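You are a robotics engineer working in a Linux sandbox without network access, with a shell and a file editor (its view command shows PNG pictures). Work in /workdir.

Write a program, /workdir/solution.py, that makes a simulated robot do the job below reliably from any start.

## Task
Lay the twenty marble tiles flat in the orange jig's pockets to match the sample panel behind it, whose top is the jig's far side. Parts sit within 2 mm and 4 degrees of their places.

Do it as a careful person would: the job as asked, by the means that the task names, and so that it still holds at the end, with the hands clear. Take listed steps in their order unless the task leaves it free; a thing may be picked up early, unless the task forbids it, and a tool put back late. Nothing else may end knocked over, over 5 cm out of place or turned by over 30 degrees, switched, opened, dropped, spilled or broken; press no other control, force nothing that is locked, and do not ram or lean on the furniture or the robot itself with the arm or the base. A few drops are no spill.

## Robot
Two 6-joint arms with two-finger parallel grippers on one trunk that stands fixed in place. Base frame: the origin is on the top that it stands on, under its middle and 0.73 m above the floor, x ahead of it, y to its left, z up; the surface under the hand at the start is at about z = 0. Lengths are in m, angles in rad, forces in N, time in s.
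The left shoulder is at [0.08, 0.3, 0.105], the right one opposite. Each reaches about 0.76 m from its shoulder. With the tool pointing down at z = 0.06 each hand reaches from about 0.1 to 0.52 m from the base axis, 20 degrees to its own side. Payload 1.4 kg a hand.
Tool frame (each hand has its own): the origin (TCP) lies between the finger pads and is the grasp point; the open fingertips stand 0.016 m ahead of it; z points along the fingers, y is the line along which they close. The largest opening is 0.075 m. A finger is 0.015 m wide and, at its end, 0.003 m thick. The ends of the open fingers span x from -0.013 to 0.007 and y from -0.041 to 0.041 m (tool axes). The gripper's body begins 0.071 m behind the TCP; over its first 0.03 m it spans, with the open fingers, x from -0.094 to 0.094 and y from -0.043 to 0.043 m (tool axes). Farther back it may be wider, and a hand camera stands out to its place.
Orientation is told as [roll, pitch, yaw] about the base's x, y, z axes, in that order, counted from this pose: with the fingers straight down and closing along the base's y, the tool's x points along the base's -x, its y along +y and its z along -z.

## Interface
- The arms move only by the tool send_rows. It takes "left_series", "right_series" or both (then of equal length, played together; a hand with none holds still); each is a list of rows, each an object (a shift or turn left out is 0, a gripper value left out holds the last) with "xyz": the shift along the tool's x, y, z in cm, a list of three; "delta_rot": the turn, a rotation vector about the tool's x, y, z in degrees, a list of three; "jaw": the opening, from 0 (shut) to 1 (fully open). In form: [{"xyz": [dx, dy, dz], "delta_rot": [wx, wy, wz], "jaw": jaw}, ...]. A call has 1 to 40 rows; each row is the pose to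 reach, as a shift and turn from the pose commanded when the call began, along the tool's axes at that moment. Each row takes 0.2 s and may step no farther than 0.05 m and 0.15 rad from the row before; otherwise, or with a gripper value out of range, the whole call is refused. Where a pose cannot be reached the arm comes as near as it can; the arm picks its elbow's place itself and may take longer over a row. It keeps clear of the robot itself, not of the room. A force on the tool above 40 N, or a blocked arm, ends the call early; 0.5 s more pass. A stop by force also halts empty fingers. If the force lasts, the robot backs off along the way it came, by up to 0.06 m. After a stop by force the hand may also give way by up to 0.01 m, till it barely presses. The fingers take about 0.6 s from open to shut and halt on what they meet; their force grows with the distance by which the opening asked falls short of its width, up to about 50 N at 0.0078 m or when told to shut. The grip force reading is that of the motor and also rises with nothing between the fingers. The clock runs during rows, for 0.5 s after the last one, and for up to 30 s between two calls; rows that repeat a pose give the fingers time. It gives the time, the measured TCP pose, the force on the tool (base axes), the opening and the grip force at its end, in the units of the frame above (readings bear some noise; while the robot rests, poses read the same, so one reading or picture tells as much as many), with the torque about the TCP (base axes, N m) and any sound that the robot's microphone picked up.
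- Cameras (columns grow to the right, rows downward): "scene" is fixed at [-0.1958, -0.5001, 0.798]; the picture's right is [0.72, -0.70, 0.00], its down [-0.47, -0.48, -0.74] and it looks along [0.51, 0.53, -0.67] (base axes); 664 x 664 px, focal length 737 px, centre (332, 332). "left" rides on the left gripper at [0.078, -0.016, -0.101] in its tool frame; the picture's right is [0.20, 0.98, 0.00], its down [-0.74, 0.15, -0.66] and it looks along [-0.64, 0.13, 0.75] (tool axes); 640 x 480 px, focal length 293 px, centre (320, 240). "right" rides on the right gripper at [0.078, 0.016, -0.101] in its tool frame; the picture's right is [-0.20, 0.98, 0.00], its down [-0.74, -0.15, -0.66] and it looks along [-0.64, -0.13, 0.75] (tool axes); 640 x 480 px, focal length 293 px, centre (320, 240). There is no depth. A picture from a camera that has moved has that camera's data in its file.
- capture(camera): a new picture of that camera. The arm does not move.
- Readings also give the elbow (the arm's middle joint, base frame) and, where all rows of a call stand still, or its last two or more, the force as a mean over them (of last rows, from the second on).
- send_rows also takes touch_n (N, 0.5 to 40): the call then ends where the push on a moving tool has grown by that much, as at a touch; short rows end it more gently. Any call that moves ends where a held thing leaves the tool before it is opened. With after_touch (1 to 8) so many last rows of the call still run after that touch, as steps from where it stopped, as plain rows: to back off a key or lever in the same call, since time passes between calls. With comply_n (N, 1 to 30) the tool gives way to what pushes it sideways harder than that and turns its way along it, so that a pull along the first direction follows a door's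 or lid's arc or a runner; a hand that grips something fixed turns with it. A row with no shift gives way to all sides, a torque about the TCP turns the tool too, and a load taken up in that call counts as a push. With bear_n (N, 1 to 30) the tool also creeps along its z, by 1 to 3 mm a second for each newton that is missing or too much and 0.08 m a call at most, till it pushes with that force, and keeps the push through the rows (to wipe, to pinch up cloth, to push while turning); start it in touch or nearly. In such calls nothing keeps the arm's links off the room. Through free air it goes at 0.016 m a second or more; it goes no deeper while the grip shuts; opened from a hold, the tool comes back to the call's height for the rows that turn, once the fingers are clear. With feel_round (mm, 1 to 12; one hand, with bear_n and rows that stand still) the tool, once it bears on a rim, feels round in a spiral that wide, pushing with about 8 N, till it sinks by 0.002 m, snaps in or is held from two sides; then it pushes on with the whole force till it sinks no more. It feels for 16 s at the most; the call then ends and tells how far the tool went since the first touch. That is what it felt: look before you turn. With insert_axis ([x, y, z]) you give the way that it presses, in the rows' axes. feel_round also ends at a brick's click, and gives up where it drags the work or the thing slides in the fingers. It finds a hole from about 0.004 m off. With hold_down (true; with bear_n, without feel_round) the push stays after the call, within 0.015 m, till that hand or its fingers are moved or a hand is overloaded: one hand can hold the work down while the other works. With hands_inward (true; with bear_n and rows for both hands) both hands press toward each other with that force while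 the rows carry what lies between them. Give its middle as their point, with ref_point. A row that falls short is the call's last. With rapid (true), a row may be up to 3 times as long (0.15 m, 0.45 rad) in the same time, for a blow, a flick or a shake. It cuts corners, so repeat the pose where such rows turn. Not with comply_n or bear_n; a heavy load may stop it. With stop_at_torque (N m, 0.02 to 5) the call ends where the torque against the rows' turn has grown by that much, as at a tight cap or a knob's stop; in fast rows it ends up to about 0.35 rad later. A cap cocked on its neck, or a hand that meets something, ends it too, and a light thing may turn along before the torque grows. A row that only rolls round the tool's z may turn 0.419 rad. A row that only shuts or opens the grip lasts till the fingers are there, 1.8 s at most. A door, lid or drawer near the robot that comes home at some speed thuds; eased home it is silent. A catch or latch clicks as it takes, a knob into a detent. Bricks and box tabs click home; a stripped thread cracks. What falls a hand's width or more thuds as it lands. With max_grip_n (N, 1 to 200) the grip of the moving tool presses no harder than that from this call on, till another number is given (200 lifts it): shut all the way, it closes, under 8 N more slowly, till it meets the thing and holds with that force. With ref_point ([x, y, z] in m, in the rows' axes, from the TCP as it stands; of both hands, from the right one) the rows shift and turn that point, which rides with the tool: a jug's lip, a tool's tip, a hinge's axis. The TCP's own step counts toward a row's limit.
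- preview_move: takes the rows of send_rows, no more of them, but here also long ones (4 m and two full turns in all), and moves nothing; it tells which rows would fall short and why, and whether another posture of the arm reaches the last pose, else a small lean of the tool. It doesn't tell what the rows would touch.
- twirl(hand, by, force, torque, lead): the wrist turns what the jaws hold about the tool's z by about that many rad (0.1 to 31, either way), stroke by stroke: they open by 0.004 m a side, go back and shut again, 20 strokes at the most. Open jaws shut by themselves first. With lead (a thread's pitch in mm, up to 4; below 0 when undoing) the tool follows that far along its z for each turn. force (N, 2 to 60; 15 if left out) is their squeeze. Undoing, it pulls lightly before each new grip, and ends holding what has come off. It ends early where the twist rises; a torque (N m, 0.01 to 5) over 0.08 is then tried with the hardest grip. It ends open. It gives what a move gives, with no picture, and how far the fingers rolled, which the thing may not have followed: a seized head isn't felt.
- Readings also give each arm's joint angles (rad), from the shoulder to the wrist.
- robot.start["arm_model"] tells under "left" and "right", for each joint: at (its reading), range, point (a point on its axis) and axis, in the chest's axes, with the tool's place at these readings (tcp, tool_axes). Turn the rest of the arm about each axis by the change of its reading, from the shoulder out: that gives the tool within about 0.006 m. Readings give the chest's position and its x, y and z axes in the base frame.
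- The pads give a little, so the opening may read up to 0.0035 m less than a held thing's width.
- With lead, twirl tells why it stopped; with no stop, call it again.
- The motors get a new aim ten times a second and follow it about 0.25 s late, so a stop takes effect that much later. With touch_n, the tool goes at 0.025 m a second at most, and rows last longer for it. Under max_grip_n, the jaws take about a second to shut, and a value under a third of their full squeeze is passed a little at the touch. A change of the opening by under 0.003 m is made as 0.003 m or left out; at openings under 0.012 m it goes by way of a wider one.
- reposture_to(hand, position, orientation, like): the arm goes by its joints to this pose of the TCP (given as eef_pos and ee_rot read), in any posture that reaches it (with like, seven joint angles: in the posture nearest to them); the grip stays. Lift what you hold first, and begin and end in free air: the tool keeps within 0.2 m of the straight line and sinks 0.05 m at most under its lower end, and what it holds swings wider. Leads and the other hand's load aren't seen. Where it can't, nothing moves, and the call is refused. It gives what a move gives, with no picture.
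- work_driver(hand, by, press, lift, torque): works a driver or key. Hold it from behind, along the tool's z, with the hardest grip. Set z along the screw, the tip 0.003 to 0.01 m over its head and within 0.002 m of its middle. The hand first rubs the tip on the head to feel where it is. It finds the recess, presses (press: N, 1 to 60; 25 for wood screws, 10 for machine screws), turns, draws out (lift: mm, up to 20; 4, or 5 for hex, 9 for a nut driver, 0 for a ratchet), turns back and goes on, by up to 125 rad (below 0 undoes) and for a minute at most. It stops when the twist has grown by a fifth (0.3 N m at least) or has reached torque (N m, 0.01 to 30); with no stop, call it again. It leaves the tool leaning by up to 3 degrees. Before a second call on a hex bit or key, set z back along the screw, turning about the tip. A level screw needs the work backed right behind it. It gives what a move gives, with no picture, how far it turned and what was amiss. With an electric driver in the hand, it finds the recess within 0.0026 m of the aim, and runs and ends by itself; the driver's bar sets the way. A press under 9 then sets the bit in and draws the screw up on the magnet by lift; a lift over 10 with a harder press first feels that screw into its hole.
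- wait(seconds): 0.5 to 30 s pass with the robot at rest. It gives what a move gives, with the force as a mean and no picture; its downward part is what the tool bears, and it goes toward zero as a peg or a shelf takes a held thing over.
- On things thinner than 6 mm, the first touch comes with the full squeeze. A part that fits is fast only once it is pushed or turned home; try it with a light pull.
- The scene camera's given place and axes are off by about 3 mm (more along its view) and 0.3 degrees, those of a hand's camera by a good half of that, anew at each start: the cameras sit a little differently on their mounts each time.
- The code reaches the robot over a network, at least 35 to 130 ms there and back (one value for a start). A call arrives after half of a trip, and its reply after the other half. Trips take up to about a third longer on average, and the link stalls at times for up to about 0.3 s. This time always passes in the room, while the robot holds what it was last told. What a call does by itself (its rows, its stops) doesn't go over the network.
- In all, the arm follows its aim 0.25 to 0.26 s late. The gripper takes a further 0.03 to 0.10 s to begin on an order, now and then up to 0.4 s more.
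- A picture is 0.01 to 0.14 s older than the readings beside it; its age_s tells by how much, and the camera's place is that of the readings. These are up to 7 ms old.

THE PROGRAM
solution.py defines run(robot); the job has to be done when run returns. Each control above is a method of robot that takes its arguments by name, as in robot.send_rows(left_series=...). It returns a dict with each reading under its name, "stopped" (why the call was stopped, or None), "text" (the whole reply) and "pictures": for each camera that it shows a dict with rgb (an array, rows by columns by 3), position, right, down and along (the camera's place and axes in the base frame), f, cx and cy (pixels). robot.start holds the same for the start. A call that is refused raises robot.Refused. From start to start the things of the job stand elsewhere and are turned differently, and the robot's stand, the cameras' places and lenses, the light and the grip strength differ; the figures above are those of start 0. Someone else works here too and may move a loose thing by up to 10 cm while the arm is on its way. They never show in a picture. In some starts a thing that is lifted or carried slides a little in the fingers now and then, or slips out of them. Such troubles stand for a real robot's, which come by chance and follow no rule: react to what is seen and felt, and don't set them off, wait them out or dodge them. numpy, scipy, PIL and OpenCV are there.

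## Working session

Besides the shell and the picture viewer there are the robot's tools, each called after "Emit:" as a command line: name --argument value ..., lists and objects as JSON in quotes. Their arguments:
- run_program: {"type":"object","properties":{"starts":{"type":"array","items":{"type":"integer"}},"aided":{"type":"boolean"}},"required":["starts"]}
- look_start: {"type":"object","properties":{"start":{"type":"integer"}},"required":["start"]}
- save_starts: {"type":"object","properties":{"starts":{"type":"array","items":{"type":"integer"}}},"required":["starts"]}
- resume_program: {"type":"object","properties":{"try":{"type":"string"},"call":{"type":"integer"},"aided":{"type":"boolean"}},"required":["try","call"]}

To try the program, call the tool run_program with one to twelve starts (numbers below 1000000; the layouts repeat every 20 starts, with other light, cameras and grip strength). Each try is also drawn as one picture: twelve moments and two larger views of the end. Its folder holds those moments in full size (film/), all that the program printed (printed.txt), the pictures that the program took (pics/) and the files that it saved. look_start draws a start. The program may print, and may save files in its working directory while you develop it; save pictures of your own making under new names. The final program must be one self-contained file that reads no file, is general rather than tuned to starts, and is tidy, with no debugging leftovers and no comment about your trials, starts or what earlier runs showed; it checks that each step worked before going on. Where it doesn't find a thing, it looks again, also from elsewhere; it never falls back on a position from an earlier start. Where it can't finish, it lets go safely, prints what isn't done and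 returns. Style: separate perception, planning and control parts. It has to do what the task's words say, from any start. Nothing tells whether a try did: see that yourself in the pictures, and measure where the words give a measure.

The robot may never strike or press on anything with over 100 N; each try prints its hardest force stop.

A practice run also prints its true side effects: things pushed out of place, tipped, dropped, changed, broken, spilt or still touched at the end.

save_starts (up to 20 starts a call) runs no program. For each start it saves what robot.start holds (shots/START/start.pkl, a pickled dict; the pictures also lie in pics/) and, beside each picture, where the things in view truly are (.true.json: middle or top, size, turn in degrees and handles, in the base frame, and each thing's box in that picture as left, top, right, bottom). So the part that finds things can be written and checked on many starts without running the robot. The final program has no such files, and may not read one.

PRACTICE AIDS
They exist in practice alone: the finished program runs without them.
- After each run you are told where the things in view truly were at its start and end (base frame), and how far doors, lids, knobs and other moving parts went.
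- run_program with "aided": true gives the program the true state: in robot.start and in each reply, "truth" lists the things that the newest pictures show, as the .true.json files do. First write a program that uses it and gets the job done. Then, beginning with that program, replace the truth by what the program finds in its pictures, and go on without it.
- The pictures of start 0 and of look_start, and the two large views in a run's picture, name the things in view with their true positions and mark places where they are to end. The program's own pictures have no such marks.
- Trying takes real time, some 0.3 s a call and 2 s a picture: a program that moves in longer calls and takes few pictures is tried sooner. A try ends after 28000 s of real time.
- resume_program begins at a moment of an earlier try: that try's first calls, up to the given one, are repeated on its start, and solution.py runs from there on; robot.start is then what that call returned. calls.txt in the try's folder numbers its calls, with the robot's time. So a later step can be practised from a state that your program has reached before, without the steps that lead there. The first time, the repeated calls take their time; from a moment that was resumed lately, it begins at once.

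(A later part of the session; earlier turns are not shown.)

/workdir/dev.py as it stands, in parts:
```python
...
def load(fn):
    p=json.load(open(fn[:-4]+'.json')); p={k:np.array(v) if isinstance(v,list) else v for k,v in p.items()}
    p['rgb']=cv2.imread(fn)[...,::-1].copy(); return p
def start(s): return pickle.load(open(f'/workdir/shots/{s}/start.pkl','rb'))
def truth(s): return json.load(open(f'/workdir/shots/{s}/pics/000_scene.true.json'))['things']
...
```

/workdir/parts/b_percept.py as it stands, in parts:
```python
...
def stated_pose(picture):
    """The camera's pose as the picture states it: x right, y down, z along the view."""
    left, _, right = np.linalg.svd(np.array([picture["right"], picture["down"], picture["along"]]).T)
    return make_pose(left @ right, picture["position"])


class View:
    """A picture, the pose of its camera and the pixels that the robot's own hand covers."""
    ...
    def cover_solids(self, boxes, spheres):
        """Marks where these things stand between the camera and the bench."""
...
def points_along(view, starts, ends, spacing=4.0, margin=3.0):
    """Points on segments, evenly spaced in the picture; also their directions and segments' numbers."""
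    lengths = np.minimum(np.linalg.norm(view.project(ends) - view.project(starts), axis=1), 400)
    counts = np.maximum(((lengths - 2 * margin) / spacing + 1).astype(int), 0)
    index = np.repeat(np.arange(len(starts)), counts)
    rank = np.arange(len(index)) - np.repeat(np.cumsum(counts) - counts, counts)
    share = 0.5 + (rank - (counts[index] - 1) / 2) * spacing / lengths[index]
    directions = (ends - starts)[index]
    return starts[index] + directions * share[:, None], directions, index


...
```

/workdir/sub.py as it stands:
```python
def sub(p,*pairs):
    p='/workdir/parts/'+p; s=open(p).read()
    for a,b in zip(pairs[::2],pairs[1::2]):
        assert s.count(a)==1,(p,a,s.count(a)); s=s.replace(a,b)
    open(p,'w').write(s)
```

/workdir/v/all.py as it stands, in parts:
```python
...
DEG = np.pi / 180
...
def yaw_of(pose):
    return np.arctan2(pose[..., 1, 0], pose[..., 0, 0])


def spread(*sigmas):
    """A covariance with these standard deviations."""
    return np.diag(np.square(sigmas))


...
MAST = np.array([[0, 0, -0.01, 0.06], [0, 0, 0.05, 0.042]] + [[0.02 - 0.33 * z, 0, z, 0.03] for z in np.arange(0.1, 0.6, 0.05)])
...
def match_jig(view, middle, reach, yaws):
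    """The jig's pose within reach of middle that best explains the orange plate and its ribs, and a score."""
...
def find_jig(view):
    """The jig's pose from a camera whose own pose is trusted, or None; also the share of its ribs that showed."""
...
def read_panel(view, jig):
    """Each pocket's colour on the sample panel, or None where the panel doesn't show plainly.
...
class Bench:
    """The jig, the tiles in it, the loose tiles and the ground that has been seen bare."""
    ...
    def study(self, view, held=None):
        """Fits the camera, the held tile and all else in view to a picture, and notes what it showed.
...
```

```bash
cd /workdir; cat parts/a_kin.py parts/f_control.py
```

```text
# ---- The robot -----------------------------------------------------------------------

TOOL_DOWN = np.diag([-1.0, 1.0, -1.0])
TIP = 15.5 * MM
TIP_HALF_WIDTH = 5.8 * MM
MAX_OPENING = 75 * MM

ARM_BASES = {"left": np.array([0.06, 0.3, 0.105]), "right": np.array([0.06, -0.3, 0.105])}
OUTWARD = {"left": 1, "right": -1}
SHOULDER_OFFSET, UPPER_ARM, FOREARM, FOREARM_BEND, WRIST_LINK = 0.02, 0.264, 0.25224, 0.24017, 0.074
WRIST_IN_TOOL = np.array([-0.044, 0, -0.1662])
JOINT_RANGES = np.array([[-2.2, 2.2], [-1.536, 2.059], [0.4, 3.054], [-1.536, 1.536], [-1.536, 1.536], [-2.059, 2.059]])

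BASE_PLATES = [Box(make_pose(position=base * [1, 1, 0]), (0.037, 0.101, 0.02)) for base in ARM_BASES.values()]
# Spheres as (x, y, z, radius).
MAST = np.array([[0, 0, -0.01, 0.06], [0, 0, 0.05, 0.042]] + [[0.02 - 0.33 * z, 0, z, 0.03] for z in np.arange(0.1, 0.6, 0.05)])
GRIPPER = np.array([[-65, 30, -85, 26], [-65, -30, -85, 26], [-15, 30, -82, 24], [-15, -30, -82, 24], [82, 12, -106, 20],
                    [82, -12, -106, 20], [35, 0, -118, 20], [-44, 0, -120, 34], [-44, 0, -170, 34]]) * MM
GUARDED_HAND = np.array([[5, 41, -1, 16], [5, -41, -1, 16], [-19, 36, -22, 28], [-19, -36, -22, 28], [-1, 56, -58, 24],
                         [-1, -56, -58, 24], [-65, 48, -70, 34], [-65, -48, -70, 34], [89, 21, -126, 24]]) * MM


def other_side(side):
    return SIDES[side == "left"]


def joint_angles(side, pose):
    """The joint angles that give this tool pose, or that stretch the arm toward it."""
    wrist = apply(pose, WRIST_IN_TOOL) - ARM_BASES[side]
    swing = np.arctan2(wrist[..., 1], wrist[..., 0])
    rest = turn_z(-swing) @ pose[..., :3, :3] @ TOOL_DOWN
    lean, roll = np.arctan2(rest[..., 0, 2], rest[..., 2, 2]), -np.arcsin(np.clip(rest[..., 1, 2], -1, 1))
    twist = np.arctan2(rest[..., 1, 0], rest[..., 1, 1])
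    out = np.hypot(wrist[..., 0], wrist[..., 1]) - SHOULDER_OFFSET + WRIST_LINK * np.sin(lean)
    up = wrist[..., 2] + WRIST_LINK * np.cos(lean)
    span = np.clip(np.hypot(out, up), UPPER_ARM - FOREARM + MM, UPPER_ARM + FOREARM - 0.1 * MM)
    shoulder = np.arctan2(out, up) - np.arccos((UPPER_ARM ** 2 + span ** 2 - FOREARM ** 2) / (2 * UPPER_ARM * span))
    elbow = np.arccos((span ** 2 - UPPER_ARM ** 2 - FOREARM ** 2) / (2 * UPPER_ARM * FOREARM)) + FOREARM_BEND
    return np.stack([swing, shoulder, elbow, lean + np.pi - shoulder - elbow, roll, twist], -1)


def joint_axes(side, angles):
    """A point on each joint's axis, the axes, and the tool's pose at these joint angles."""
    swing, shoulder, elbow, wrist, roll, twist = np.moveaxis(angles, -1, 0)
    plane = turn_z(swing)
    lean = shoulder + elbow + wrist - np.pi
    upper, fore, down = ((plane @ turn_y(angle))[..., 2] for angle in (shoulder, shoulder + elbow - FOREARM_BEND, lean + np.pi))
    links = [0 * down, SHOULDER_OFFSET * plane[..., 0], UPPER_ARM * upper, FOREARM * fore, WRIST_LINK * down, 0 * down]
    points = ARM_BASES[side] + np.cumsum(np.stack(links, -2), axis=-2)
    rolled = plane @ turn_y(lean) @ turn_x(roll)
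    rotation = rolled @ turn_z(twist) @ TOOL_DOWN
    axes = np.stack([plane[..., 2], plane[..., 1], plane[..., 1], plane[..., 1], rolled[..., 0], rolled[..., 2]], -2)
    return points, axes, make_pose(rotation, points[..., 5, :] - rotation @ WRIST_IN_TOOL)


def joint_margin(angles):
    """How far the tightest joint is from its stop; below zero where the pose is out of reach."""
    return np.minimum(angles - JOINT_RANGES[:, 0], JOINT_RANGES[:, 1] - angles).min(-1)


def arm_spheres(side, pose):
    """Spheres round an arm at this tool pose: gripper and wrist first, upper arm and its post last."""
    points, axes, _ = joint_axes(side, joint_angles(side, pose))
    base, shoulder, elbow, pitch, wrist = np.moveaxis(points[..., :5, :], -2, 0)
    crook = elbow + 0.06 * np.cross(pitch - elbow, axes[..., 2, :]) / FOREARM
    parts = [(wrist + 0.052 * axes[..., 4, :], 0.038), (pitch, 0.042)]
    parts += [(crook + share * (pitch - crook), 0.036) for share in np.linspace(0, 0.8, 5)] + [(elbow, 0.052)]
    parts += [(shoulder + share * (elbow - shoulder), 0.04) for share in np.linspace(0.8, 0.2, 4)]
    parts += [(base, 0.048), (base - [0, 0, 0.06], 0.042)]
    centres = np.concatenate([apply(pose, GRIPPER[:, :3]), np.stack([centre for centre, _ in parts], -2)], -2)
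    radii = np.r_[GRIPPER[:, 3], [radius for _, radius in parts]]
    return np.concatenate([centres, np.broadcast_to(radii[:, None], centres.shape[:-1] + (1,))], -1)


HAND_SPHERES, UPPER_ARM_SPHERES, MOVING_SPHERES = slice(0, len(GRIPPER) + 1), slice(-6, None), slice(0, -2)


def sphere_gap(first, second):
    """The least gap between two sets of spheres."""
    between = np.linalg.norm(first[..., :, None, :3] - second[..., None, :, :3], axis=-1)
    return (between - first[..., :, None, 3] - second[..., None, :, 3]).min((-1, -2))


def base_gap(side, pose):
    """How far the hand stays from the zone round its own arm's base that the robot won't enter."""
    centres = apply(pose, GUARDED_HAND[:, :3] * [1, -OUTWARD[side], 1]) - ARM_BASES[side]
    foot = Box(make_pose(position=(0, 0, -0.105)), (0.002, 0.07, 0.047)).distance(centres) - 0.033
    return (np.minimum(foot, np.linalg.norm(centres, axis=-1) - 0.058) - GUARDED_HAND[:, 3]).min(-1)


def finger_sections(opening, side):
    """Cross-sections of one finger in the tool's frame, from its tip upward."""
    levels = [(15.6, -5.8, 6.6, 2.6, 2.6), (-11, -27.5, 6.8, 7.5, 5), (-48, -58, 8, 29, 12), (-71, -75, 10, 33, 20)]
    sections = np.array([[[far, 0, z], [near, 0, z], [near, thick, z], [far, thin, z]]
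                         for z, far, near, thick, thin in levels]) * MM
    return (sections + [0, opening / 2, 0]) * [1, side, 1]


def finger_points(opening):
    """Points on the outsides of both fingers in the tool's frame, closest together near the tips."""
    points = []
    for side in (-1, 1):
        tip, middle, root, _ = finger_sections(opening, side)
        for section in [*np.linspace(tip, middle, 5), (middle + root) / 2, root]:
            points += [section[:2], np.linspace(section[2], section[3], 4)]
    return np.concatenate(points)


# ======================================================================================
# Control
# ======================================================================================

GRIP_FORCE = 20
MOST_ROWS = 40
LAG_LIMIT = np.array([15 * MM, 15 * MM, 20 * MM, 3 * DEG, 3 * DEG, 3 * DEG])
# How a tile lies between the fingers, in the tool's axes: as it was gripped, and after it has slid.
GRIP_SPREAD = spread(1 * MM, 0.5 * MM, 1 * MM, 0.5 * DEG, 1.5 * DEG, 0.6 * DEG)
SLIDE_SPREAD = spread(3 * MM, 0.5 * MM, 2.5 * MM, 0.5 * DEG, 5 * DEG, 0.6 * DEG)


class Setback(Exception):
    """A step that didn't work out; the job goes on from wherever that left it."""


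class Slip(Setback):
    """A tile has left the fingers about here."""

    def __init__(self, tile):
        super().__init__(f"a {tile.colour} tile slipped out of the fingers")
        self.tile = tile


def read_pose(reply, side):
    return make_pose(Rotation.from_euler("xyz", reply[side + "_ee_rot"]).as_matrix() @ TOOL_DOWN, reply[side + "_eef_pos"])


def paced(poses, stride, swivel=0.11):
    """Rows along a path, evenly paced but for a gentle start and end."""
    poses = np.array(poses)
    steps = difference(poses[1:], poses[:-1])
    lengths = np.maximum(np.linalg.norm(steps[:, :3], axis=1) / stride, np.linalg.norm(steps[:, 3:], axis=1) / swivel)
    marks = np.r_[0, np.cumsum(lengths + 1e-6)]
    strides = np.ones(int(np.ceil(marks[-1])))
    if len(strides) > 2:
        strides = np.r_[0.4, strides, 0.3]
    places = np.interp(np.cumsum(strides) / strides.sum() * marks[-1], marks, np.arange(len(poses)))
    index = np.minimum(places.astype(int), len(steps) - 1)
    return nudge(poses[index], steps[index] * (places - index)[:, None])


class Hand:
    """One arm with its gripper and camera. Poses given to it are true ones, not read ones."""

    def __init__(self, robot, side):
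        self.robot, self.side = robot, side
        self.command, self.lag = read_pose(robot.start, side), np.zeros(6)
        self.calibration = Calibration(side, self.command)
        self.note(robot.start)
        picture = robot.start["pictures"][side]
        self.stated_mount = inverse(self.read) @ stated_pose(picture)
        self.mount, self.mount_quality = self.stated_mount, 0.0
        self.load, self.load_shows = None, False
        self.check_mount(picture)

    def check_mount(self, picture):
        """Takes the camera's place on the hand from this picture if the fingers show better in it than before."""
        mount, quality = fit_mount(picture, self.mount, self.opening)
        if quality > self.mount_quality:
            self.mount, self.mount_quality = mount, quality

    def note(self, reply):
        self.read, self.opening = read_pose(reply, self.side), reply[self.side + "_gripper_width"]
        self.squeezes = reply[self.side + "_gripper_force"] > 4
        self.calibration.follow(self.read)

    @property
    def pose(self):
        return self.calibration.true_pose(self.read)

    def outline(self):
        """Points of the fingers and of their load, in the tool's frame."""
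        return np.concatenate([finger_points(self.opening)] + ([self.load.corners()] if self.load else []))

    def play(self, commands, opening=None, **options):
        """Sends commanded poses as rows, in one call, and checks how it ended."""
        rows = [{"xyz": (local[:3, 3] * 100).tolist(), "delta_rot": Rotation.from_matrix(local[:3, :3]).as_rotvec(degrees=True).tolist()}
                for local in inverse(self.command) @ np.array(commands)]
        if opening is not None:
            rows = [dict(row, jaw=float(np.clip(opening / MAX_OPENING, 0, 1))) for row in rows]
        try:
            reply = self.robot.send_rows(**{self.side + "_series": rows}, **options)
        except self.robot.Refused as refusal:
            raise Setback(f"a move was refused: {refusal}") from refusal
        self.note(reply)
        fell_short = any(key.startswith(self.side + " hand out of reach") for key in reply)
        self.command, self.lag = (self.read, np.zeros(6)) if reply["stopped"] or fell_short else (commands[-1], self.lag)
        if self.load and not self.grips(grip_width(self.load, inverse(self.load.pose))):
            fallen, self.load = self.load_in_world(), None
            raise Slip(fallen)
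        if reply["stopped"] or fell_short:
            raise Setback(reply["stopped"] or f"the {self.side} hand fell short")

    def move(self, poses, opening=None, touching=False):
        """Goes through these poses; in free air it learns by how much the soft arm trails its command."""
        commands = [nudge(self.calibration.read_pose(pose), self.lag) for pose in poses]
        for first in range(0, len(commands), MOST_ROWS):
            self.play(commands[first:first + MOST_ROWS], opening)
        if not touching:
            self.lag = np.clip(self.lag + 0.7 * (difference(self.command, self.read) - self.lag), -LAG_LIMIT, LAG_LIMIT)

    def shift(self, goal, stride=12 * MM, **options):
        self.move(paced([self.pose, goal], stride), **options)

    def miss(self, goal):
        """How far the fingertips are from where the goal has them: sideways, counting the turn, and in height."""
        step = carried_step(self.pose[:3, 3], apply(self.pose, [0, 0, TIP + 5 * MM])) @ difference(goal, self.pose)
        return np.linalg.norm(step[:2]) + 0.02 * abs(step[5]), abs(step[2])

    def settle(self, goal, sideways, upright):
        """Corrects the pose till it is so near the goal; tells whether it had to move."""
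        for tries in range(10):
            if np.all(np.array(self.miss(goal)) < np.array([sideways, upright]) * (1 + 0.08 * tries)):
                return tries > 0
            self.shift(goal, 7 * MM)
        if max(self.miss(goal)) > 4 * MM:
            raise Setback(f"the {self.side} hand is held off its place")
        return True

    def set_opening(self, opening):
        self.play([self.command], opening, max_grip_n=GRIP_FORCE)

    def grips(self, width):
        return self.squeezes and self.opening > width - 4.5 * MM

    def release(self, room):
        self.load = None
        self.set_opening(self.opening + room)

    def take(self, tile):
        """Notes that the shut fingers hold this tile, which they have squared up and centred."""
        pose = inverse(self.pose) @ tile.face_up().pose
        across = np.argmax(np.abs(pose[1, :3]))
        rotation = turn(np.cross(pose[:3, across] * np.sign(pose[1, across]), [0, 1, 0])) @ pose[:3, :3]
        self.load = Tile(tile.colour, make_pose(rotation, pose[:3, 3] * [1, 0, 1]), GRIP_SPREAD)

    def in_base_axes(self, covariance):
        axes = np.kron(np.eye(2), self.pose[:3, :3])
        return axes @ covariance @ axes.T

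    def load_in_world(self):
        return self.load.moved_to(self.pose @ self.load.prior[0], self.in_base_axes(GRIP_SPREAD))

    def learn(self, view, held):
        """Takes over where a fitted picture has the camera and the held tile."""
        self.calibration.learn(self.mount, view)
        self.load_shows = held is not None and held.match > 0 and held.match + held.support > 0.8
        if self.load_shows:
            self.load.pose = self.mount @ inverse(view.pose) @ held.pose
            self.load.prior = self.mount @ inverse(view.prior[0]) @ held.prior[0], GRIP_SPREAD

    def capture(self):
        picture = self.robot.capture(camera=self.side)["pictures"][self.side]
        self.read = stated_pose(picture) @ inverse(self.stated_mount)
        self.calibration.follow(self.read)
        return picture

    def view_of(self, picture):
        """The picture with the pose that the calibration expects of the camera."""
        view = View(picture, *self.calibration.expect(self.mount)[:2])
        view.cover_hand(self.mount, self.opening)
        return view
```

```bash
cd /workdir; cat parts/e_plan.py
```

```text
# ======================================================================================
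# Planning
# ======================================================================================

POCKET_DEPTH = 3.6 * MM
FINGER_ROOM = 7 * MM
RELAY_COST, DRAG_COST, HOPELESS = 5.0, 14.0, 45.0
QUARTER_TURNS = np.arange(4) * np.pi / 2
SMALL_TILTS, ALL_TILTS = np.arange(-20, 21, 5) * DEG, np.arange(-40, 41, 5) * DEG

Move = namedtuple("Move", "side tile grasp pocket by_rim")
Drag = namedtuple("Drag", "side tile press shift")


def tool_poses(tile, yaws, tilts, depths):
    """Tool poses in a tile's frame, by yaw and tilt, with the fingertips so deep under its top."""
    rotation = turn_z(yaws[:, None]) @ turn_y(tilts) @ TOOL_DOWN
    return make_pose(rotation, np.multiply.outer(tile.half[2] - depths, [0, 0, 1]) - rotation @ [0, 0, TIP])


def rim_grasps(tile):
    """A tile that goes into the jig is held by its top rim, so that the fingers stay above its neighbours."""
    return tool_poses(tile, QUARTER_TURNS, SMALL_TILTS, POCKET_DEPTH)


def deep_grasps(tile):
    return tool_poses(tile, QUARTER_TURNS, ALL_TILTS, 11 * MM - TIP_HALF_WIDTH * np.abs(np.sin(ALL_TILTS)))


def level_grasps(tile):
    """Grasps that close level on a tile that lies anyhow, by heading and then by place, depth and tilt."""
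    axes = [axis for axis, length in zip(tile.pose[:3, :3].T, tile.size) if length > TILE_HEIGHT and abs(axis[2]) < 0.72]
    headings = make_pose(turn_z(np.add.outer([np.arctan2(y, x) for x, y, _ in axes], QUARTER_TURNS[1::2]).ravel()), [*tile.xy, 0])
    tips = list(itertools.product(np.arange(-15, 16, 5) * MM, [0], tile.corners()[:, 2].max() - np.arange(3, 22, 1.5) * MM))
    tools = make_pose(turn_y(SMALL_TILTS[::2]) @ TOOL_DOWN, np.array(tips)[:, None]) @ make_pose(position=(0, 0, -TIP))
    return inverse(tile.pose) @ headings[:, None] @ tools.reshape(-1, 4, 4)


def hold_cost(tile, grasps):
    """The cost of pads that cover little of the tile, meet it askew or off its middle, or can't put it down flat."""
    pad = np.array(list(itertools.product((-4 * MM, 0, 4 * MM), (-1, 1), TIP - np.arange(0.5, 8) * MM)))
    inside = np.array([tile.distance(apply(tile.pose @ turned, pad * [1, grip_width(tile, turned[0]) / 2 - 5 * MM, 1])) < 0
                       for turned in grasps])
    cover = np.minimum(inside[..., pad[:, 1] < 0].mean(-1), inside[..., pad[:, 1] > 0].mean(-1))
    skew, slant = np.arccos(np.clip([np.abs(grasps[..., :3, 1]).max(-1), np.abs(grasps[..., tile.half.argmin(), 2])], 0, 1))
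    offset = np.linalg.norm(apply(tile.pose @ grasps, [0, 0, TIP])[..., :2] - tile.xy, axis=-1)
    return 3 * penalty(cover, 0.25, 0.9) + (skew / (10 * DEG)) ** 2 + (slant / (30 * DEG)) ** 2 + (offset / (10 * MM)) ** 2


def nips(tile):
    """Poses in which the closing fingertips pass just over a laid tile's top."""
    return tool_poses(tile, QUARTER_TURNS, ALL_TILTS, -1.3 * MM - TIP_HALF_WIDTH * np.abs(np.sin(ALL_TILTS)))


def presses(tile):
    """Poses in which the fingertips touch the tile's top."""
    return tool_poses(tile, np.arange(0, 360, 15) * DEG, ALL_TILTS, -TIP_HALF_WIDTH * np.abs(np.sin(ALL_TILTS)))


def grip_width(tile, grasp):
    return tile.size[np.abs(grasp[:3, 1]).argmax()]


def penalty(value, least, ample):
    """Nothing for an ample value, rising to two at the least one, and endless below that."""
    return np.where(value < least, np.inf, 2 * np.clip((ample - value) / (ample - least), 0, 1) ** 2)


def cheapest(choices):
    """Of pairs of a cost and a choice, the cheapest choice that isn't hopeless, or None."""
    return min((pair for pair in choices if pair[0] < HOPELESS), key=lambda pair: pair[0], default=(0, None))[1]


def lowest(poses, points):
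    return apply(poses, points)[..., 2].min(-1)


def folded_pose(side, swing, radius=0.22, height=0.13):
    """A pose with the arm drawn in and swung to this angle."""
    return make_pose(turn_z(swing), ARM_BASES[side] * [1, 1, 0]) @ make_pose(TOOL_DOWN, (radius, 0, height))


class Planner:
    """Chooses moves, grasps, viewpoints and routes. Costs are endless for what can't be done."""

    def __init__(self, bench, hands):
        self.bench, self.hands = bench, hands
        self.shunned = []
        self.parking = {side: self.parking_pose(side) for side in SIDES}

    # ---- Costs of poses

    def body_gap(self, side, poses, other):
        """How far the arm stays from the fixtures, the tiles' tops, the mast, itself and the other arm at its pose."""
        arm = arm_spheres(side, poses)
        moving, hand = arm[..., MOVING_SPHERES, :], arm[..., HAND_SPHERES, :]
        gaps = [(box.distance(moving[..., :3]) - moving[..., 3]).min(-1) for box in self.bench.fixtures]
        tops = np.where(over_jig(self.bench.jig, hand[..., :2]), LAID_TOP, TILE_HEIGHT)
        gaps += [sphere_gap(moving, MAST), sphere_gap(hand, arm[..., UPPER_ARM_SPHERES, :]) + 5 * MM,
                 sphere_gap(moving, arm_spheres(other_side(side), other)) - 15 * MM,
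                 (hand[..., 2] - hand[..., 3] - tops).min(-1) + 5 * MM]
        return np.min(gaps, axis=0)

    def read_angles(self, side, poses):
        return joint_angles(side, poses) - self.hands[side].calibration.joint_offsets()

    def reach_cost(self, side, poses):
        angles = self.read_angles(side, poses)
        return penalty(joint_margin(angles), 0.04, 0.2) + penalty(base_gap(side, joint_axes(side, angles)[2]), 3 * MM, 18 * MM)

    def pose_cost(self, side, poses):
        cost = self.reach_cost(side, poses)
        within = np.isfinite(cost)
        if within.any():
            cost[within] += penalty(self.body_gap(side, poses[within], self.parking[other_side(side)]), 5 * MM, 30 * MM)
        for pose in (pose for whose, pose in self.shunned if whose == side):
            cost += 6 * np.exp(-np.sum(((poses - pose)[..., :3, :] / [0.4, 0.4, 0.4, 0.04]) ** 2, axis=(-1, -2)))
        return cost

    def work_cost(self, side, poses, rough=False):
        """The cost of coming straight down to these poses; a rough one heeds the joints alone."""
        cost = self.reach_cost if rough else self.pose_cost
        tilts = np.arccos(np.clip(-poses[..., 2, 2], -1, 1))
        return np.maximum(cost(side, poses), cost(side, raised(poses, 0.03))) + (tilts / (17 * DEG)) ** 2

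    def finger_cost(self, tile, grasps):
        """The cost of the open fingers' nearness to other things, for grasps that are grouped by heading."""
        solids = [other for other in self.bench.tiles(tile) if np.linalg.norm(other.xy - tile.xy) < 0.12]
        solids += self.bench.fixtures + jig_boxes(self.bench.jig)
        points = np.array([apply(tile.pose @ turned, finger_points(grip_width(tile, turned[0]) + 2 * FINGER_ROOM)) for turned in grasps])
        return penalty(np.min([box.distance(points).min(-1) for box in solids], axis=0), 0.5 * MM, 5 * MM)

    def grasp_cost(self, tile, grasps):
        """The cost of taking the tile with these grasps, for each side."""
        return np.array([self.work_cost(side, tile.pose @ grasps) for side in SIDES]) + self.finger_cost(tile, grasps)

    def pocket_cost(self, pocket):
        """The cost of laying this pocket's tile, for each side and rim grasp."""
        tile = self.bench.proper_tile(pocket)
        return np.array([self.work_cost(side, tile.alike(tile.pose)[:, None, None] @ rim_grasps(tile)).min(0) for side in SIDES])

    # ---- Moves

    def next_move(self, active):
        """The best move or drag that brings a tile from the bench toward an empty pocket, or None."""
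        moves, free = [], [pocket for pocket in self.bench.empty_pockets() if not self.bench.is_covered(pocket)]
        for colour in TILE_SIZES:
            tiles = [tile for tile in self.bench.loose if tile.colour == colour and not tile.is_stray]
            pockets = [pocket for pocket in free if self.bench.pattern[pocket] == colour]
            if tiles and pockets:
                laying = {pocket: self.pocket_cost(pocket) for pocket in pockets}
                table = [self.moves_of(tile, laying) for tile in tiles]
                chosen = linear_sum_assignment(np.minimum([[cost for cost, _ in row] for row in table], 1e3))
                moves += [table[row][column] for row, column in zip(*chosen)]
        if all(cost > DRAG_COST for cost, _ in moves):
            moves += [self.drag_of(move.tile) for _, move in moves]
        return cheapest((cost + 1.5 * (move.side != active), move) for cost, move in moves if move)

    def moves_of(self, tile, laying):
        """For each pocket, the cost of the best move of this tile toward it, and that move."""
        rim, deep = rim_grasps(tile), deep_grasps(tile)
        by_rim, by_deep = self.grasp_cost(tile, rim), self.grasp_cost(tile, deep)
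        moves = []
        for pocket, costs in laying.items():
            relay = RELAY_COST + np.minimum(costs.min((1, 2), keepdims=True), 1) + costs.min()
            cost, grasps = min((by_rim + costs, rim), (by_deep + relay, deep), (by_rim + relay + 2, rim), key=lambda way: way[0].min())
            side, quarter, tilt = np.unravel_index(cost.argmin(), cost.shape)
            length = np.linalg.norm(tile.xy - self.bench.proper_tile(pocket).xy)
            moves.append((cost.min() + 3 * length ** 2, Move(SIDES[side], tile, grasps[quarter, tilt], pocket, grasps is rim)))
        return moves

    def next_rescue(self):
        """The best move that takes up a stray tile, the upper ones first, or None."""
        moves = []
        for tile in self.bench.strays():
            grasps = level_grasps(tile)
            cost = self.grasp_cost(tile, grasps) + hold_cost(tile, grasps)
            side, heading, best = np.unravel_index(cost.argmin(), cost.shape)
            pockets = [pocket for pocket in self.bench.empty_pockets() + POCKETS if self.bench.pattern[pocket] == tile.colour]
            moves.append((cost.min() - tile.pose[2, 3] / MM, Move(SIDES[side], tile, grasps[heading, best], pockets[0], False)))
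        return cheapest(moves)

    def best_touch(self, tile, local, shift=np.zeros(3)):
        """Of these poses in the tile's frame, the best to touch it in and shift it so far: its cost, the side and the pose."""
        local = local.reshape(-1, 4, 4)
        ends = (tile.pose @ local, make_pose(position=shift) @ tile.pose @ local)
        costs = np.array([np.max([self.work_cost(side, poses) for poses in ends], axis=0) for side in SIDES])
        side, best = np.unravel_index(costs.argmin(), costs.shape)
        return costs.min(), SIDES[side], local[best]

    def drag_of(self, tile):
        """The cost of the best drag of a tile that is hard to take, to where it is easier, and that drag."""
        if self.grasp_cost(tile, deep_grasps(tile)).min() < DRAG_COST - RELAY_COST:
            return np.inf, None
        solids = self.bench.tiles(tile) + self.bench.fixtures + jig_boxes(self.bench.jig)[1:]
        rim = apply(tile.pose, probes(tile.size)[2])
        best = np.inf, None
        for shift in turn_z(np.arange(0, 360, 30) * DEG)[:, :, 0] * 0.06:
            swept = np.concatenate([rim + share * shift for share in np.linspace(0.15, 1, 8)])
            there = tile.moved_to(make_pose(position=shift) @ tile.pose, None)
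            if self.bench.is_open(there.xy) and all(box.distance(swept).min() > 2 * MM for box in solids):
                cost, side, press = self.best_touch(tile, presses(tile), shift)
                cost += DRAG_COST + min(self.grasp_cost(there, deep_grasps(there)).min(), 15)
                best = min(best, (cost, Drag(side, tile, press, shift)), key=lambda entry: entry[0])
        return best

    def pocket_place(self, hand, pocket):
        """The pose in the pocket at which the held tile can best be laid, or None."""
        places = hand.load.alike(pocket_pose(self.bench.jig, pocket))
        poses = places @ inverse(hand.load.pose)
        cost = self.work_cost(hand.side, poses)
        cost[lowest(poses, finger_points(hand.opening)) < LAID_TOP - 8 * MM] = np.inf
        return places[cost.argmin()] if cost.min() < 6 + RELAY_COST else None

    def ground_place(self, hand, pocket):
        """The pose on free ground from which the held tile can best go on to the pocket, or None.

        A tile that is held on its edge is tipped so far that it falls flat.
        """
        spots, room = self.bench.free_spots()
        tips = turn(np.outer([0, -44, 44, -136, 136], hand.load.pose[1, :3]) * DEG)
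        tilts = np.arccos(np.clip(-tips[:, 2] @ hand.load.pose[2, :3], -1, 1))
        turns = (turn_z(np.arange(0, 360, 20)[:, None] * DEG) @ tips[tilts <= min(tilts[0], 52 * DEG)]).reshape(-1, 3, 3)
        heights = np.abs(turns[:, 2]) @ hand.load.half
        places = make_pose(turns, spots[:, None] + np.outer(heights, [0, 0, 1])).reshape(-1, 4, 4)
        cost = penalty(room, 35 * MM, 55 * MM) + 8 * np.sum((spots - pocket_pose(self.bench.jig, pocket)[:3, 3]) ** 2, axis=1)
        cost = np.add.outer(cost, 12 * (turns[:, 2, 2] < 0.99)).ravel()
        laying, rim = np.minimum(self.pocket_cost(pocket), 3 * RELAY_COST), rim_grasps(hand.load)
        for rough in (True, False):
            total = cost + self.work_cost(hand.side, places @ inverse(hand.load.pose), rough)
            places, cost, total = (values[np.isfinite(total)] for values in (places, cost, total))
            if len(places) == 0:
                return None
            level = make_pose(turn_z(yaw_of(places)), places[:, :3, 3])
            picks = np.array([self.work_cost(side, level[:, None, None] @ rim, rough) for side in SIDES])
            total += (picks + laying[:, None]).min((0, 2, 3)).clip(0, 30)
            best = np.argsort(total)[:300]
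            places, cost = places[best], cost[best]
        return places[0]

    # ---- Where to stand and look

    def parking_pose(self, side):
        poses = folded_pose(side, OUTWARD[side] * np.arange(70, -21, -10) * DEG)
        gaps = self.body_gap(side, poses, folded_pose(other_side(side), 0.0))
        return poses[np.argmax(np.minimum(gaps, 40 * MM))]

    def viewpoint(self, sides, target, distance, direction=(0, 0, -1), tried=()):
        """A side and a tool pose whose camera sees the target, along direction and unlike the tried views; or None."""
        rotations = (turn_z(np.arange(0, 360, 15)[:, None] * DEG) @ turn_y(np.arange(-60, 21, 10) * DEG) @ TOOL_DOWN).reshape(-1, 3, 3)
        best = np.inf, None
        for side, stretch in itertools.product(sides, (1, 1.25, 1.5)):
            hand = self.hands[side]
            ray = hand.mount[:3, :3] @ turn_x(17 * DEG)[:, 2]
            poses = make_pose(rotations, target - rotations @ (hand.mount[:3, 3] + stretch * distance * ray))
            cost = self.pose_cost(side, poses) + 4 * (1 - rotations @ ray @ direction) + 2 * (stretch - 1)
            cost += penalty(lowest(poses, finger_points(MAX_OPENING)) - self.carry_height(), 0, 20 * MM)
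            cost += np.linalg.norm(poses[:, :3, 3] - hand.pose[:3, 3], axis=1)
            for eye in tried:
                cost += 3 * np.exp(-np.sum((apply(poses, hand.mount[:3, 3]) - eye) ** 2, axis=1) / (0.5 * distance) ** 2)
            if cost.min() < best[0]:
                best = cost.min(), (side, poses[cost.argmin()])
        return best[1]

    # ---- Routes

    def carry_height(self):
        return max([LAID_TOP] + [tile.corners()[:, 2].max() for tile in self.bench.loose]) + 14 * MM

    def hover(self, hand, pose):
        """The pose raised, if need be, till fingers and load clear all tiles."""
        return raised(pose, max(self.carry_height() - lowest(pose, hand.outline()), 0))

    def route(self, hand, goal):
        """Poses that lead to the goal by way of the joints, clear of everything; None if there is no such way."""
        side, outline = hand.side, hand.outline()
        start, end = joint_angles(side, hand.pose), joint_angles(side, goal)
        ways = [[start, end]]
        for radius, height in ((0.3, 0.07), (0.22, 0.1), (0.3, 0.18)):
            def drawn_in(swing, twist):
                return np.r_[joint_angles(side, folded_pose(side, swing, radius, height))[:5], twist]
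            ways += [[start, drawn_in(*(start + end)[[0, 5]] / 2), end], [start, drawn_in(*start[[0, 5]]), end],
                     [start, drawn_in(*end[[0, 5]]), end], [start, drawn_in(*start[[0, 5]]), drawn_in(*end[[0, 5]]), end]]
        best = 0.0, None
        for way in ways:
            poses = joint_axes(side, np.concatenate([np.linspace(a, b, 30) for a, b in zip(way, way[1:])]))[2]
            heights = lowest(poses, outline)
            level = np.linspace(heights[0], heights[-1], len(poses))
            poses = raised(poses, (level if len(way) == 2 else np.maximum(level, heights)) - heights)
            gaps = np.min([self.body_gap(side, poses, self.hands[other_side(side)].pose),
                           base_gap(side, joint_axes(side, self.read_angles(side, poses))[2]) + 10 * MM]
                          + [box.distance(apply(poses, outline)).min(-1) for box in self.bench.fixtures], axis=0)
            wanted = np.clip(min(gaps[0], gaps[-1]) - 2 * MM, -0.02, 0.025)
            if gaps.min() >= wanted:
                return poses
            if gaps.min() > best[0]:
                best = gaps.min(), poses
        return best[1]
```

```bash
cd /workdir; python - <<'E'
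from sub import sub
sub('b_percept.py', """    counts = np.maximum(((lengths - 2 * margin) / spacing + 1).astype(int), 0)
""", """    margin = np.minimum(margin, np.maximum(lengths / 2, 3.5))
    counts = np.maximum(((lengths - 2 * margin) / spacing + 1).astype(int), 0)
""")
E
cat > t38.py <<'E'
from dev import *
import os
def one(name,p,th):
    v=View(p,stated_pose(p),spread(*[1e-6]*6))
    j,sc=match_jig(v,np.array([0.35,0]),0.4,np.arange(-45,45,3)*DEG)
    jig,sup=find_jig(v)
    b=Bench(jig); b.pattern=read_panel(v,jig)[0]
    v.cover_solids(b.fixtures,MAST)
    m=b.study(v)
    T=np.array([t.get('middle',t.get('top'))[:2] for t in th if 'marble' in t['name']])
    offs=[]
    for t in m or []:
        d=t.xy-T; k=np.argmin(np.linalg.norm(d,axis=1))
        if np.linalg.norm(d[k])<0.04: offs.append(d[k])
    off=np.median(offs,0)*1000 if offs else None
    print(name,'d %.2f'%np.linalg.norm(v.eye-jig[:3,3]),jig[:2,3]*1000,'%.1f'%(yaw_of(jig)/DEG),'score %.2f sup %.2f'%(sc,sup),'panel',b.pattern and ''.join(c[0] for c in b.pattern.values()),'tiles',None if m is None else len(m),len(offs),'off',off)
for f in ['004','007']: one('20:'+f,load(f'runs/015_start20/pics/{f}_scene.png'),truth(20))
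for s in sorted(int(x) for x in os.listdir('shots') if x.isdigit()):
    if len(sys.argv)>1 and s<int(sys.argv[1]): continue
    one(s,start(s)['pictures']['scene'],truth(s))
E
python t38.py
```

```text
Traceback (most recent call last):
  File "/workdir/t38.py", line 17, in <module>
    for f in ['004','007']: one('20:'+f,load(f'runs/015_start20/pics/{f}_scene.png'),truth(20))
                            ~~~^^^^^^^^^^^^^^^^^^^^^^^^^^^^^^^^^^^^^^^^^^^^^^^^^^^^^^^^^^^^^^^^
  File "/workdir/t38.py", line 10, in one
    T=np.array([t.get('middle',t.get('top'))[:2] for t in th if 'marble' in t['name']])
                ~~~~~~~~~~~~~~~~~~~~~~~~~~~~^^^^
TypeError: 'NoneType' object is not subscriptable
```

```bash
cd /workdir; python -c "
from dev import *
print(truth(20)[0])"; sed -i "s/t.get('middle',t.get('top'))\[:2\]/t['center'][:2] if 'center' in t else [v for k,v in t.items() if isinstance(v,list) and len(v)==3][0][:2]/" t38.py; python t38.py
```

```text
{'name': 'white marble tile', 'centre': [0.368, -0.222, 0.008], 'size': [0.057, 0.027, 0.015], 'yaw': 147.0, 'tilt': 0, 'foot_top_z': [0.0, 0.015], 'box': [398, 429, 423, 443]}
20:004 d 2.36 [374.13  64.67] -0.1 score 0.66 sup 0.51 panel wwwwrggggyggggywwwwr tiles 7 5 off [27.28 17.46]
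20:007 d 2.36 [373.69  64.86] -0.0 score 0.97 sup 0.79 panel wwwwrggggyggggywwwwr tiles 6 5 off [27.27 17.45]
0 d 1.11 [345.4   52.42] 0.3 score 1.20 sup 0.97 panel wwwwrggggyggggywwwwr tiles 14 11 off [-2.77  2.72]
1 d 1.13 [347.4  -51.93] 0.1 score 1.11 sup 0.88 panel wwwwrggggyggggywwwwr tiles 15 12 off [-0.45 -1.48]
2 d 1.12 [351.21 147.03] -0.0 score 1.24 sup 0.95 panel wwwwrggggyggggywwwwr tiles 17 15 off [ 3.74 -2.31]
3 d 1.44 [348.03  52.  ] 0.0 score 1.03 sup 0.87 panel None tiles 14 12 off [-0.29  1.9 ]
4 d 1.14 [342.47 151.51] 0.0 score 1.17 sup 0.98 panel wwwwrggggyggggywwwwr tiles 18 15 off [-5.37  1.74]
5 d 1.12 [348.69 -53.51] 0.0 score 1.16 sup 0.90 panel wwwwrggggyggggywwwwr tiles 19 14 off [ 1.02 -2.75]
6 d 1.45 [340.05  56.1 ] 0.2 score 0.54 sup 0.45 panel wwwwrggggyggggywwwwr tiles None 0 off None
7 d 1.14 [304.75 102.78] -0.2 score 1.24 sup 0.96 panel wwwwrggggyggggywwwwr tiles 17 13 off [6.64 3.17]
8 d 1.07 [348.86   0.41] -0.0 score 0.98 sup 0.76 panel None tiles 15 12 off [1.29 1.14]
9 d 1.77 [353.07 -10.78] -0.2 score 0.53 sup 0.49 panel wwwwrggggyggggywwwwr tiles 17 13 off [ 5.7  -9.79]
10 d 1.19 [347.12 244.03] 0.0 score 1.23 sup 0.93 panel wwwwrggggyggggywwwwr tiles 19 15 off [-0.28 -5.73]
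11 d 1.19 [340.61 242.58] -0.6 score 1.25 sup 0.95 panel wwwwrggggyggggywwwwr tiles 20 15 off [-6.26 -5.44]
12 d 1.11 [344.48 144.85] -0.1 score 1.20 sup 0.97 panel wwwwrggggyggggywwwwr tiles 19 16 off [-3.35 -4.37]
13 d 1.10 [345.43  44.46] -0.1 score 1.31 sup 0.99 panel None tiles 13 10 off [-2.67 -4.87]
14 d 1.86 [347.   -53.19] -0.1 score 0.40 sup 0.32 panel None tiles 13 11 off [-0.26 -1.71]
15 d 1.06 [340.77  51.35] -2.4 score 0.01 sup 0.03 panel None tiles None 0 off None
16 d 1.07 [344.23  56.44] 0.2 score 1.30 sup 0.94 panel wwwwrggggyggggywwwwr tiles 13 11 off [-4.28  8.2 ]
17 d 1.13 [355.21  -4.1 ] -0.2 score 1.19 sup 0.99 panel wwwwrggggyggggywwwwr tiles 17 14 off [ 7.29 -3.91]
18 d 1.11 [355.69  49.57] -0.1 score 1.15 sup 0.73 panel None tiles 19 14 off [7.69 0.08]
19 d 1.13 [349.85 147.11] -0.1 score 1.28 sup 0.97 panel wwwwrggggyggggywwwwr tiles 20 15 off [ 2.5  -2.36]
20 d 2.36 [373.19  64.51] -0.2 score 0.37 sup 0.38 panel None tiles 6 6 off [26.45 17.1 ]
1001 d 1.44 [347.85 -54.37] -0.2 score 0.23 sup 0.23 panel None tiles None 0 off None
1002 d 1.10 [353.52 150.16] -0.3 score 1.10 sup 1.00 panel wwwwrggggyggggywwwwr tiles 16 13 off [5.   1.66]
1003 d 1.44 [344.89  45.35] -0.2 score 1.25 sup 0.99 panel None tiles 15 13 off [-3.07 -3.37]
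1004 d 1.15 [346.43 146.84] -0.1 score 1.17 sup 0.99 panel wwwwrggggyggggywwwwr tiles 18 15 off [-1.92 -2.34]
1005 d 1.12 [345.76 -52.31] 0.1 score 1.21 sup 0.97 panel wwwwrggggyggggywwwwr tiles 18 14 off [-1.91 -1.79]
1006 d 1.44 [346.1   46.19] 0.2 score 0.62 sup 0.49 panel None tiles None 0 off None
1007 d 1.15 [300.22 107.51] 0.0 score 1.26 sup 0.99 panel wwwwrggggyggggywwwwr tiles 17 14 off [2.44 7.9 ]
1008 d 1.42 [341.39   3.98] 0.3 score 0.84 sup 0.66 panel wwwwrggggyggggywwwwr tiles 15 12 off [-7.42  4.32]
1009 d 1.06 [346.88  -1.24] 0.0 score 1.23 sup 0.97 panel wwwwrggggyggggywwwwr tiles 20 14 off [-0.93 -0.89]
1010 d 1.18 [345.98 246.78] 0.1 score 1.17 sup 0.95 panel wwwwrggggyggggywwwwr tiles 19 15 off [-1.62 -2.42]
1011 d 1.20 [349.13 248.77] 0.3 score 1.17 sup 0.95 panel wwwwrggggyggggywwwwr tiles 20 15 off [ 2.26 -1.03]
1012 d 1.11 [350.73 156.11] -0.2 score 1.26 sup 0.91 panel wwwwrggggyggggywwwwr tiles 17 13 off [2.52 8.58]
1013 d 1.46 [347.93  44.83] -0.1 score 1.15 sup 0.97 panel wwwwrggggyggggywwwwr tiles 14 11 off [ 0.41 -4.85]
1014 d 1.13 [345.72 -46.54] -0.4 score 1.15 sup 0.87 panel wwwwrggggyggggywwwwr tiles 14 12 off [-0.82  3.74]
1015 d 1.85 [343.67  51.15] 0.1 score 1.16 sup 0.84 panel wwwwrggggyggggywwwwr tiles 12 10 off [-3.95  2.79]
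1016 d 1.07 [349.78  44.05] 0.0 score 1.25 sup 0.94 panel wwwwrggggyggggywwwwr tiles 14 12 off [ 1.46 -6.29]
1017 d 1.10 [345.04   1.22] -0.1 score 1.18 sup 0.94 panel None tiles 15 13 off [-2.58  2.08]
1018 d 1.10 [346.27  50.44] -0.3 score 1.32 sup 0.98 panel wwwwrggggyggggywwwwr tiles 14 12 off [-1.19  1.13]
1019 d 1.12 [347.23 152.18] -0.1 score 1.14 sup 0.94 panel wwwwrggggyggggywwwwr tiles 18 13 off [-0.51  2.79]
```

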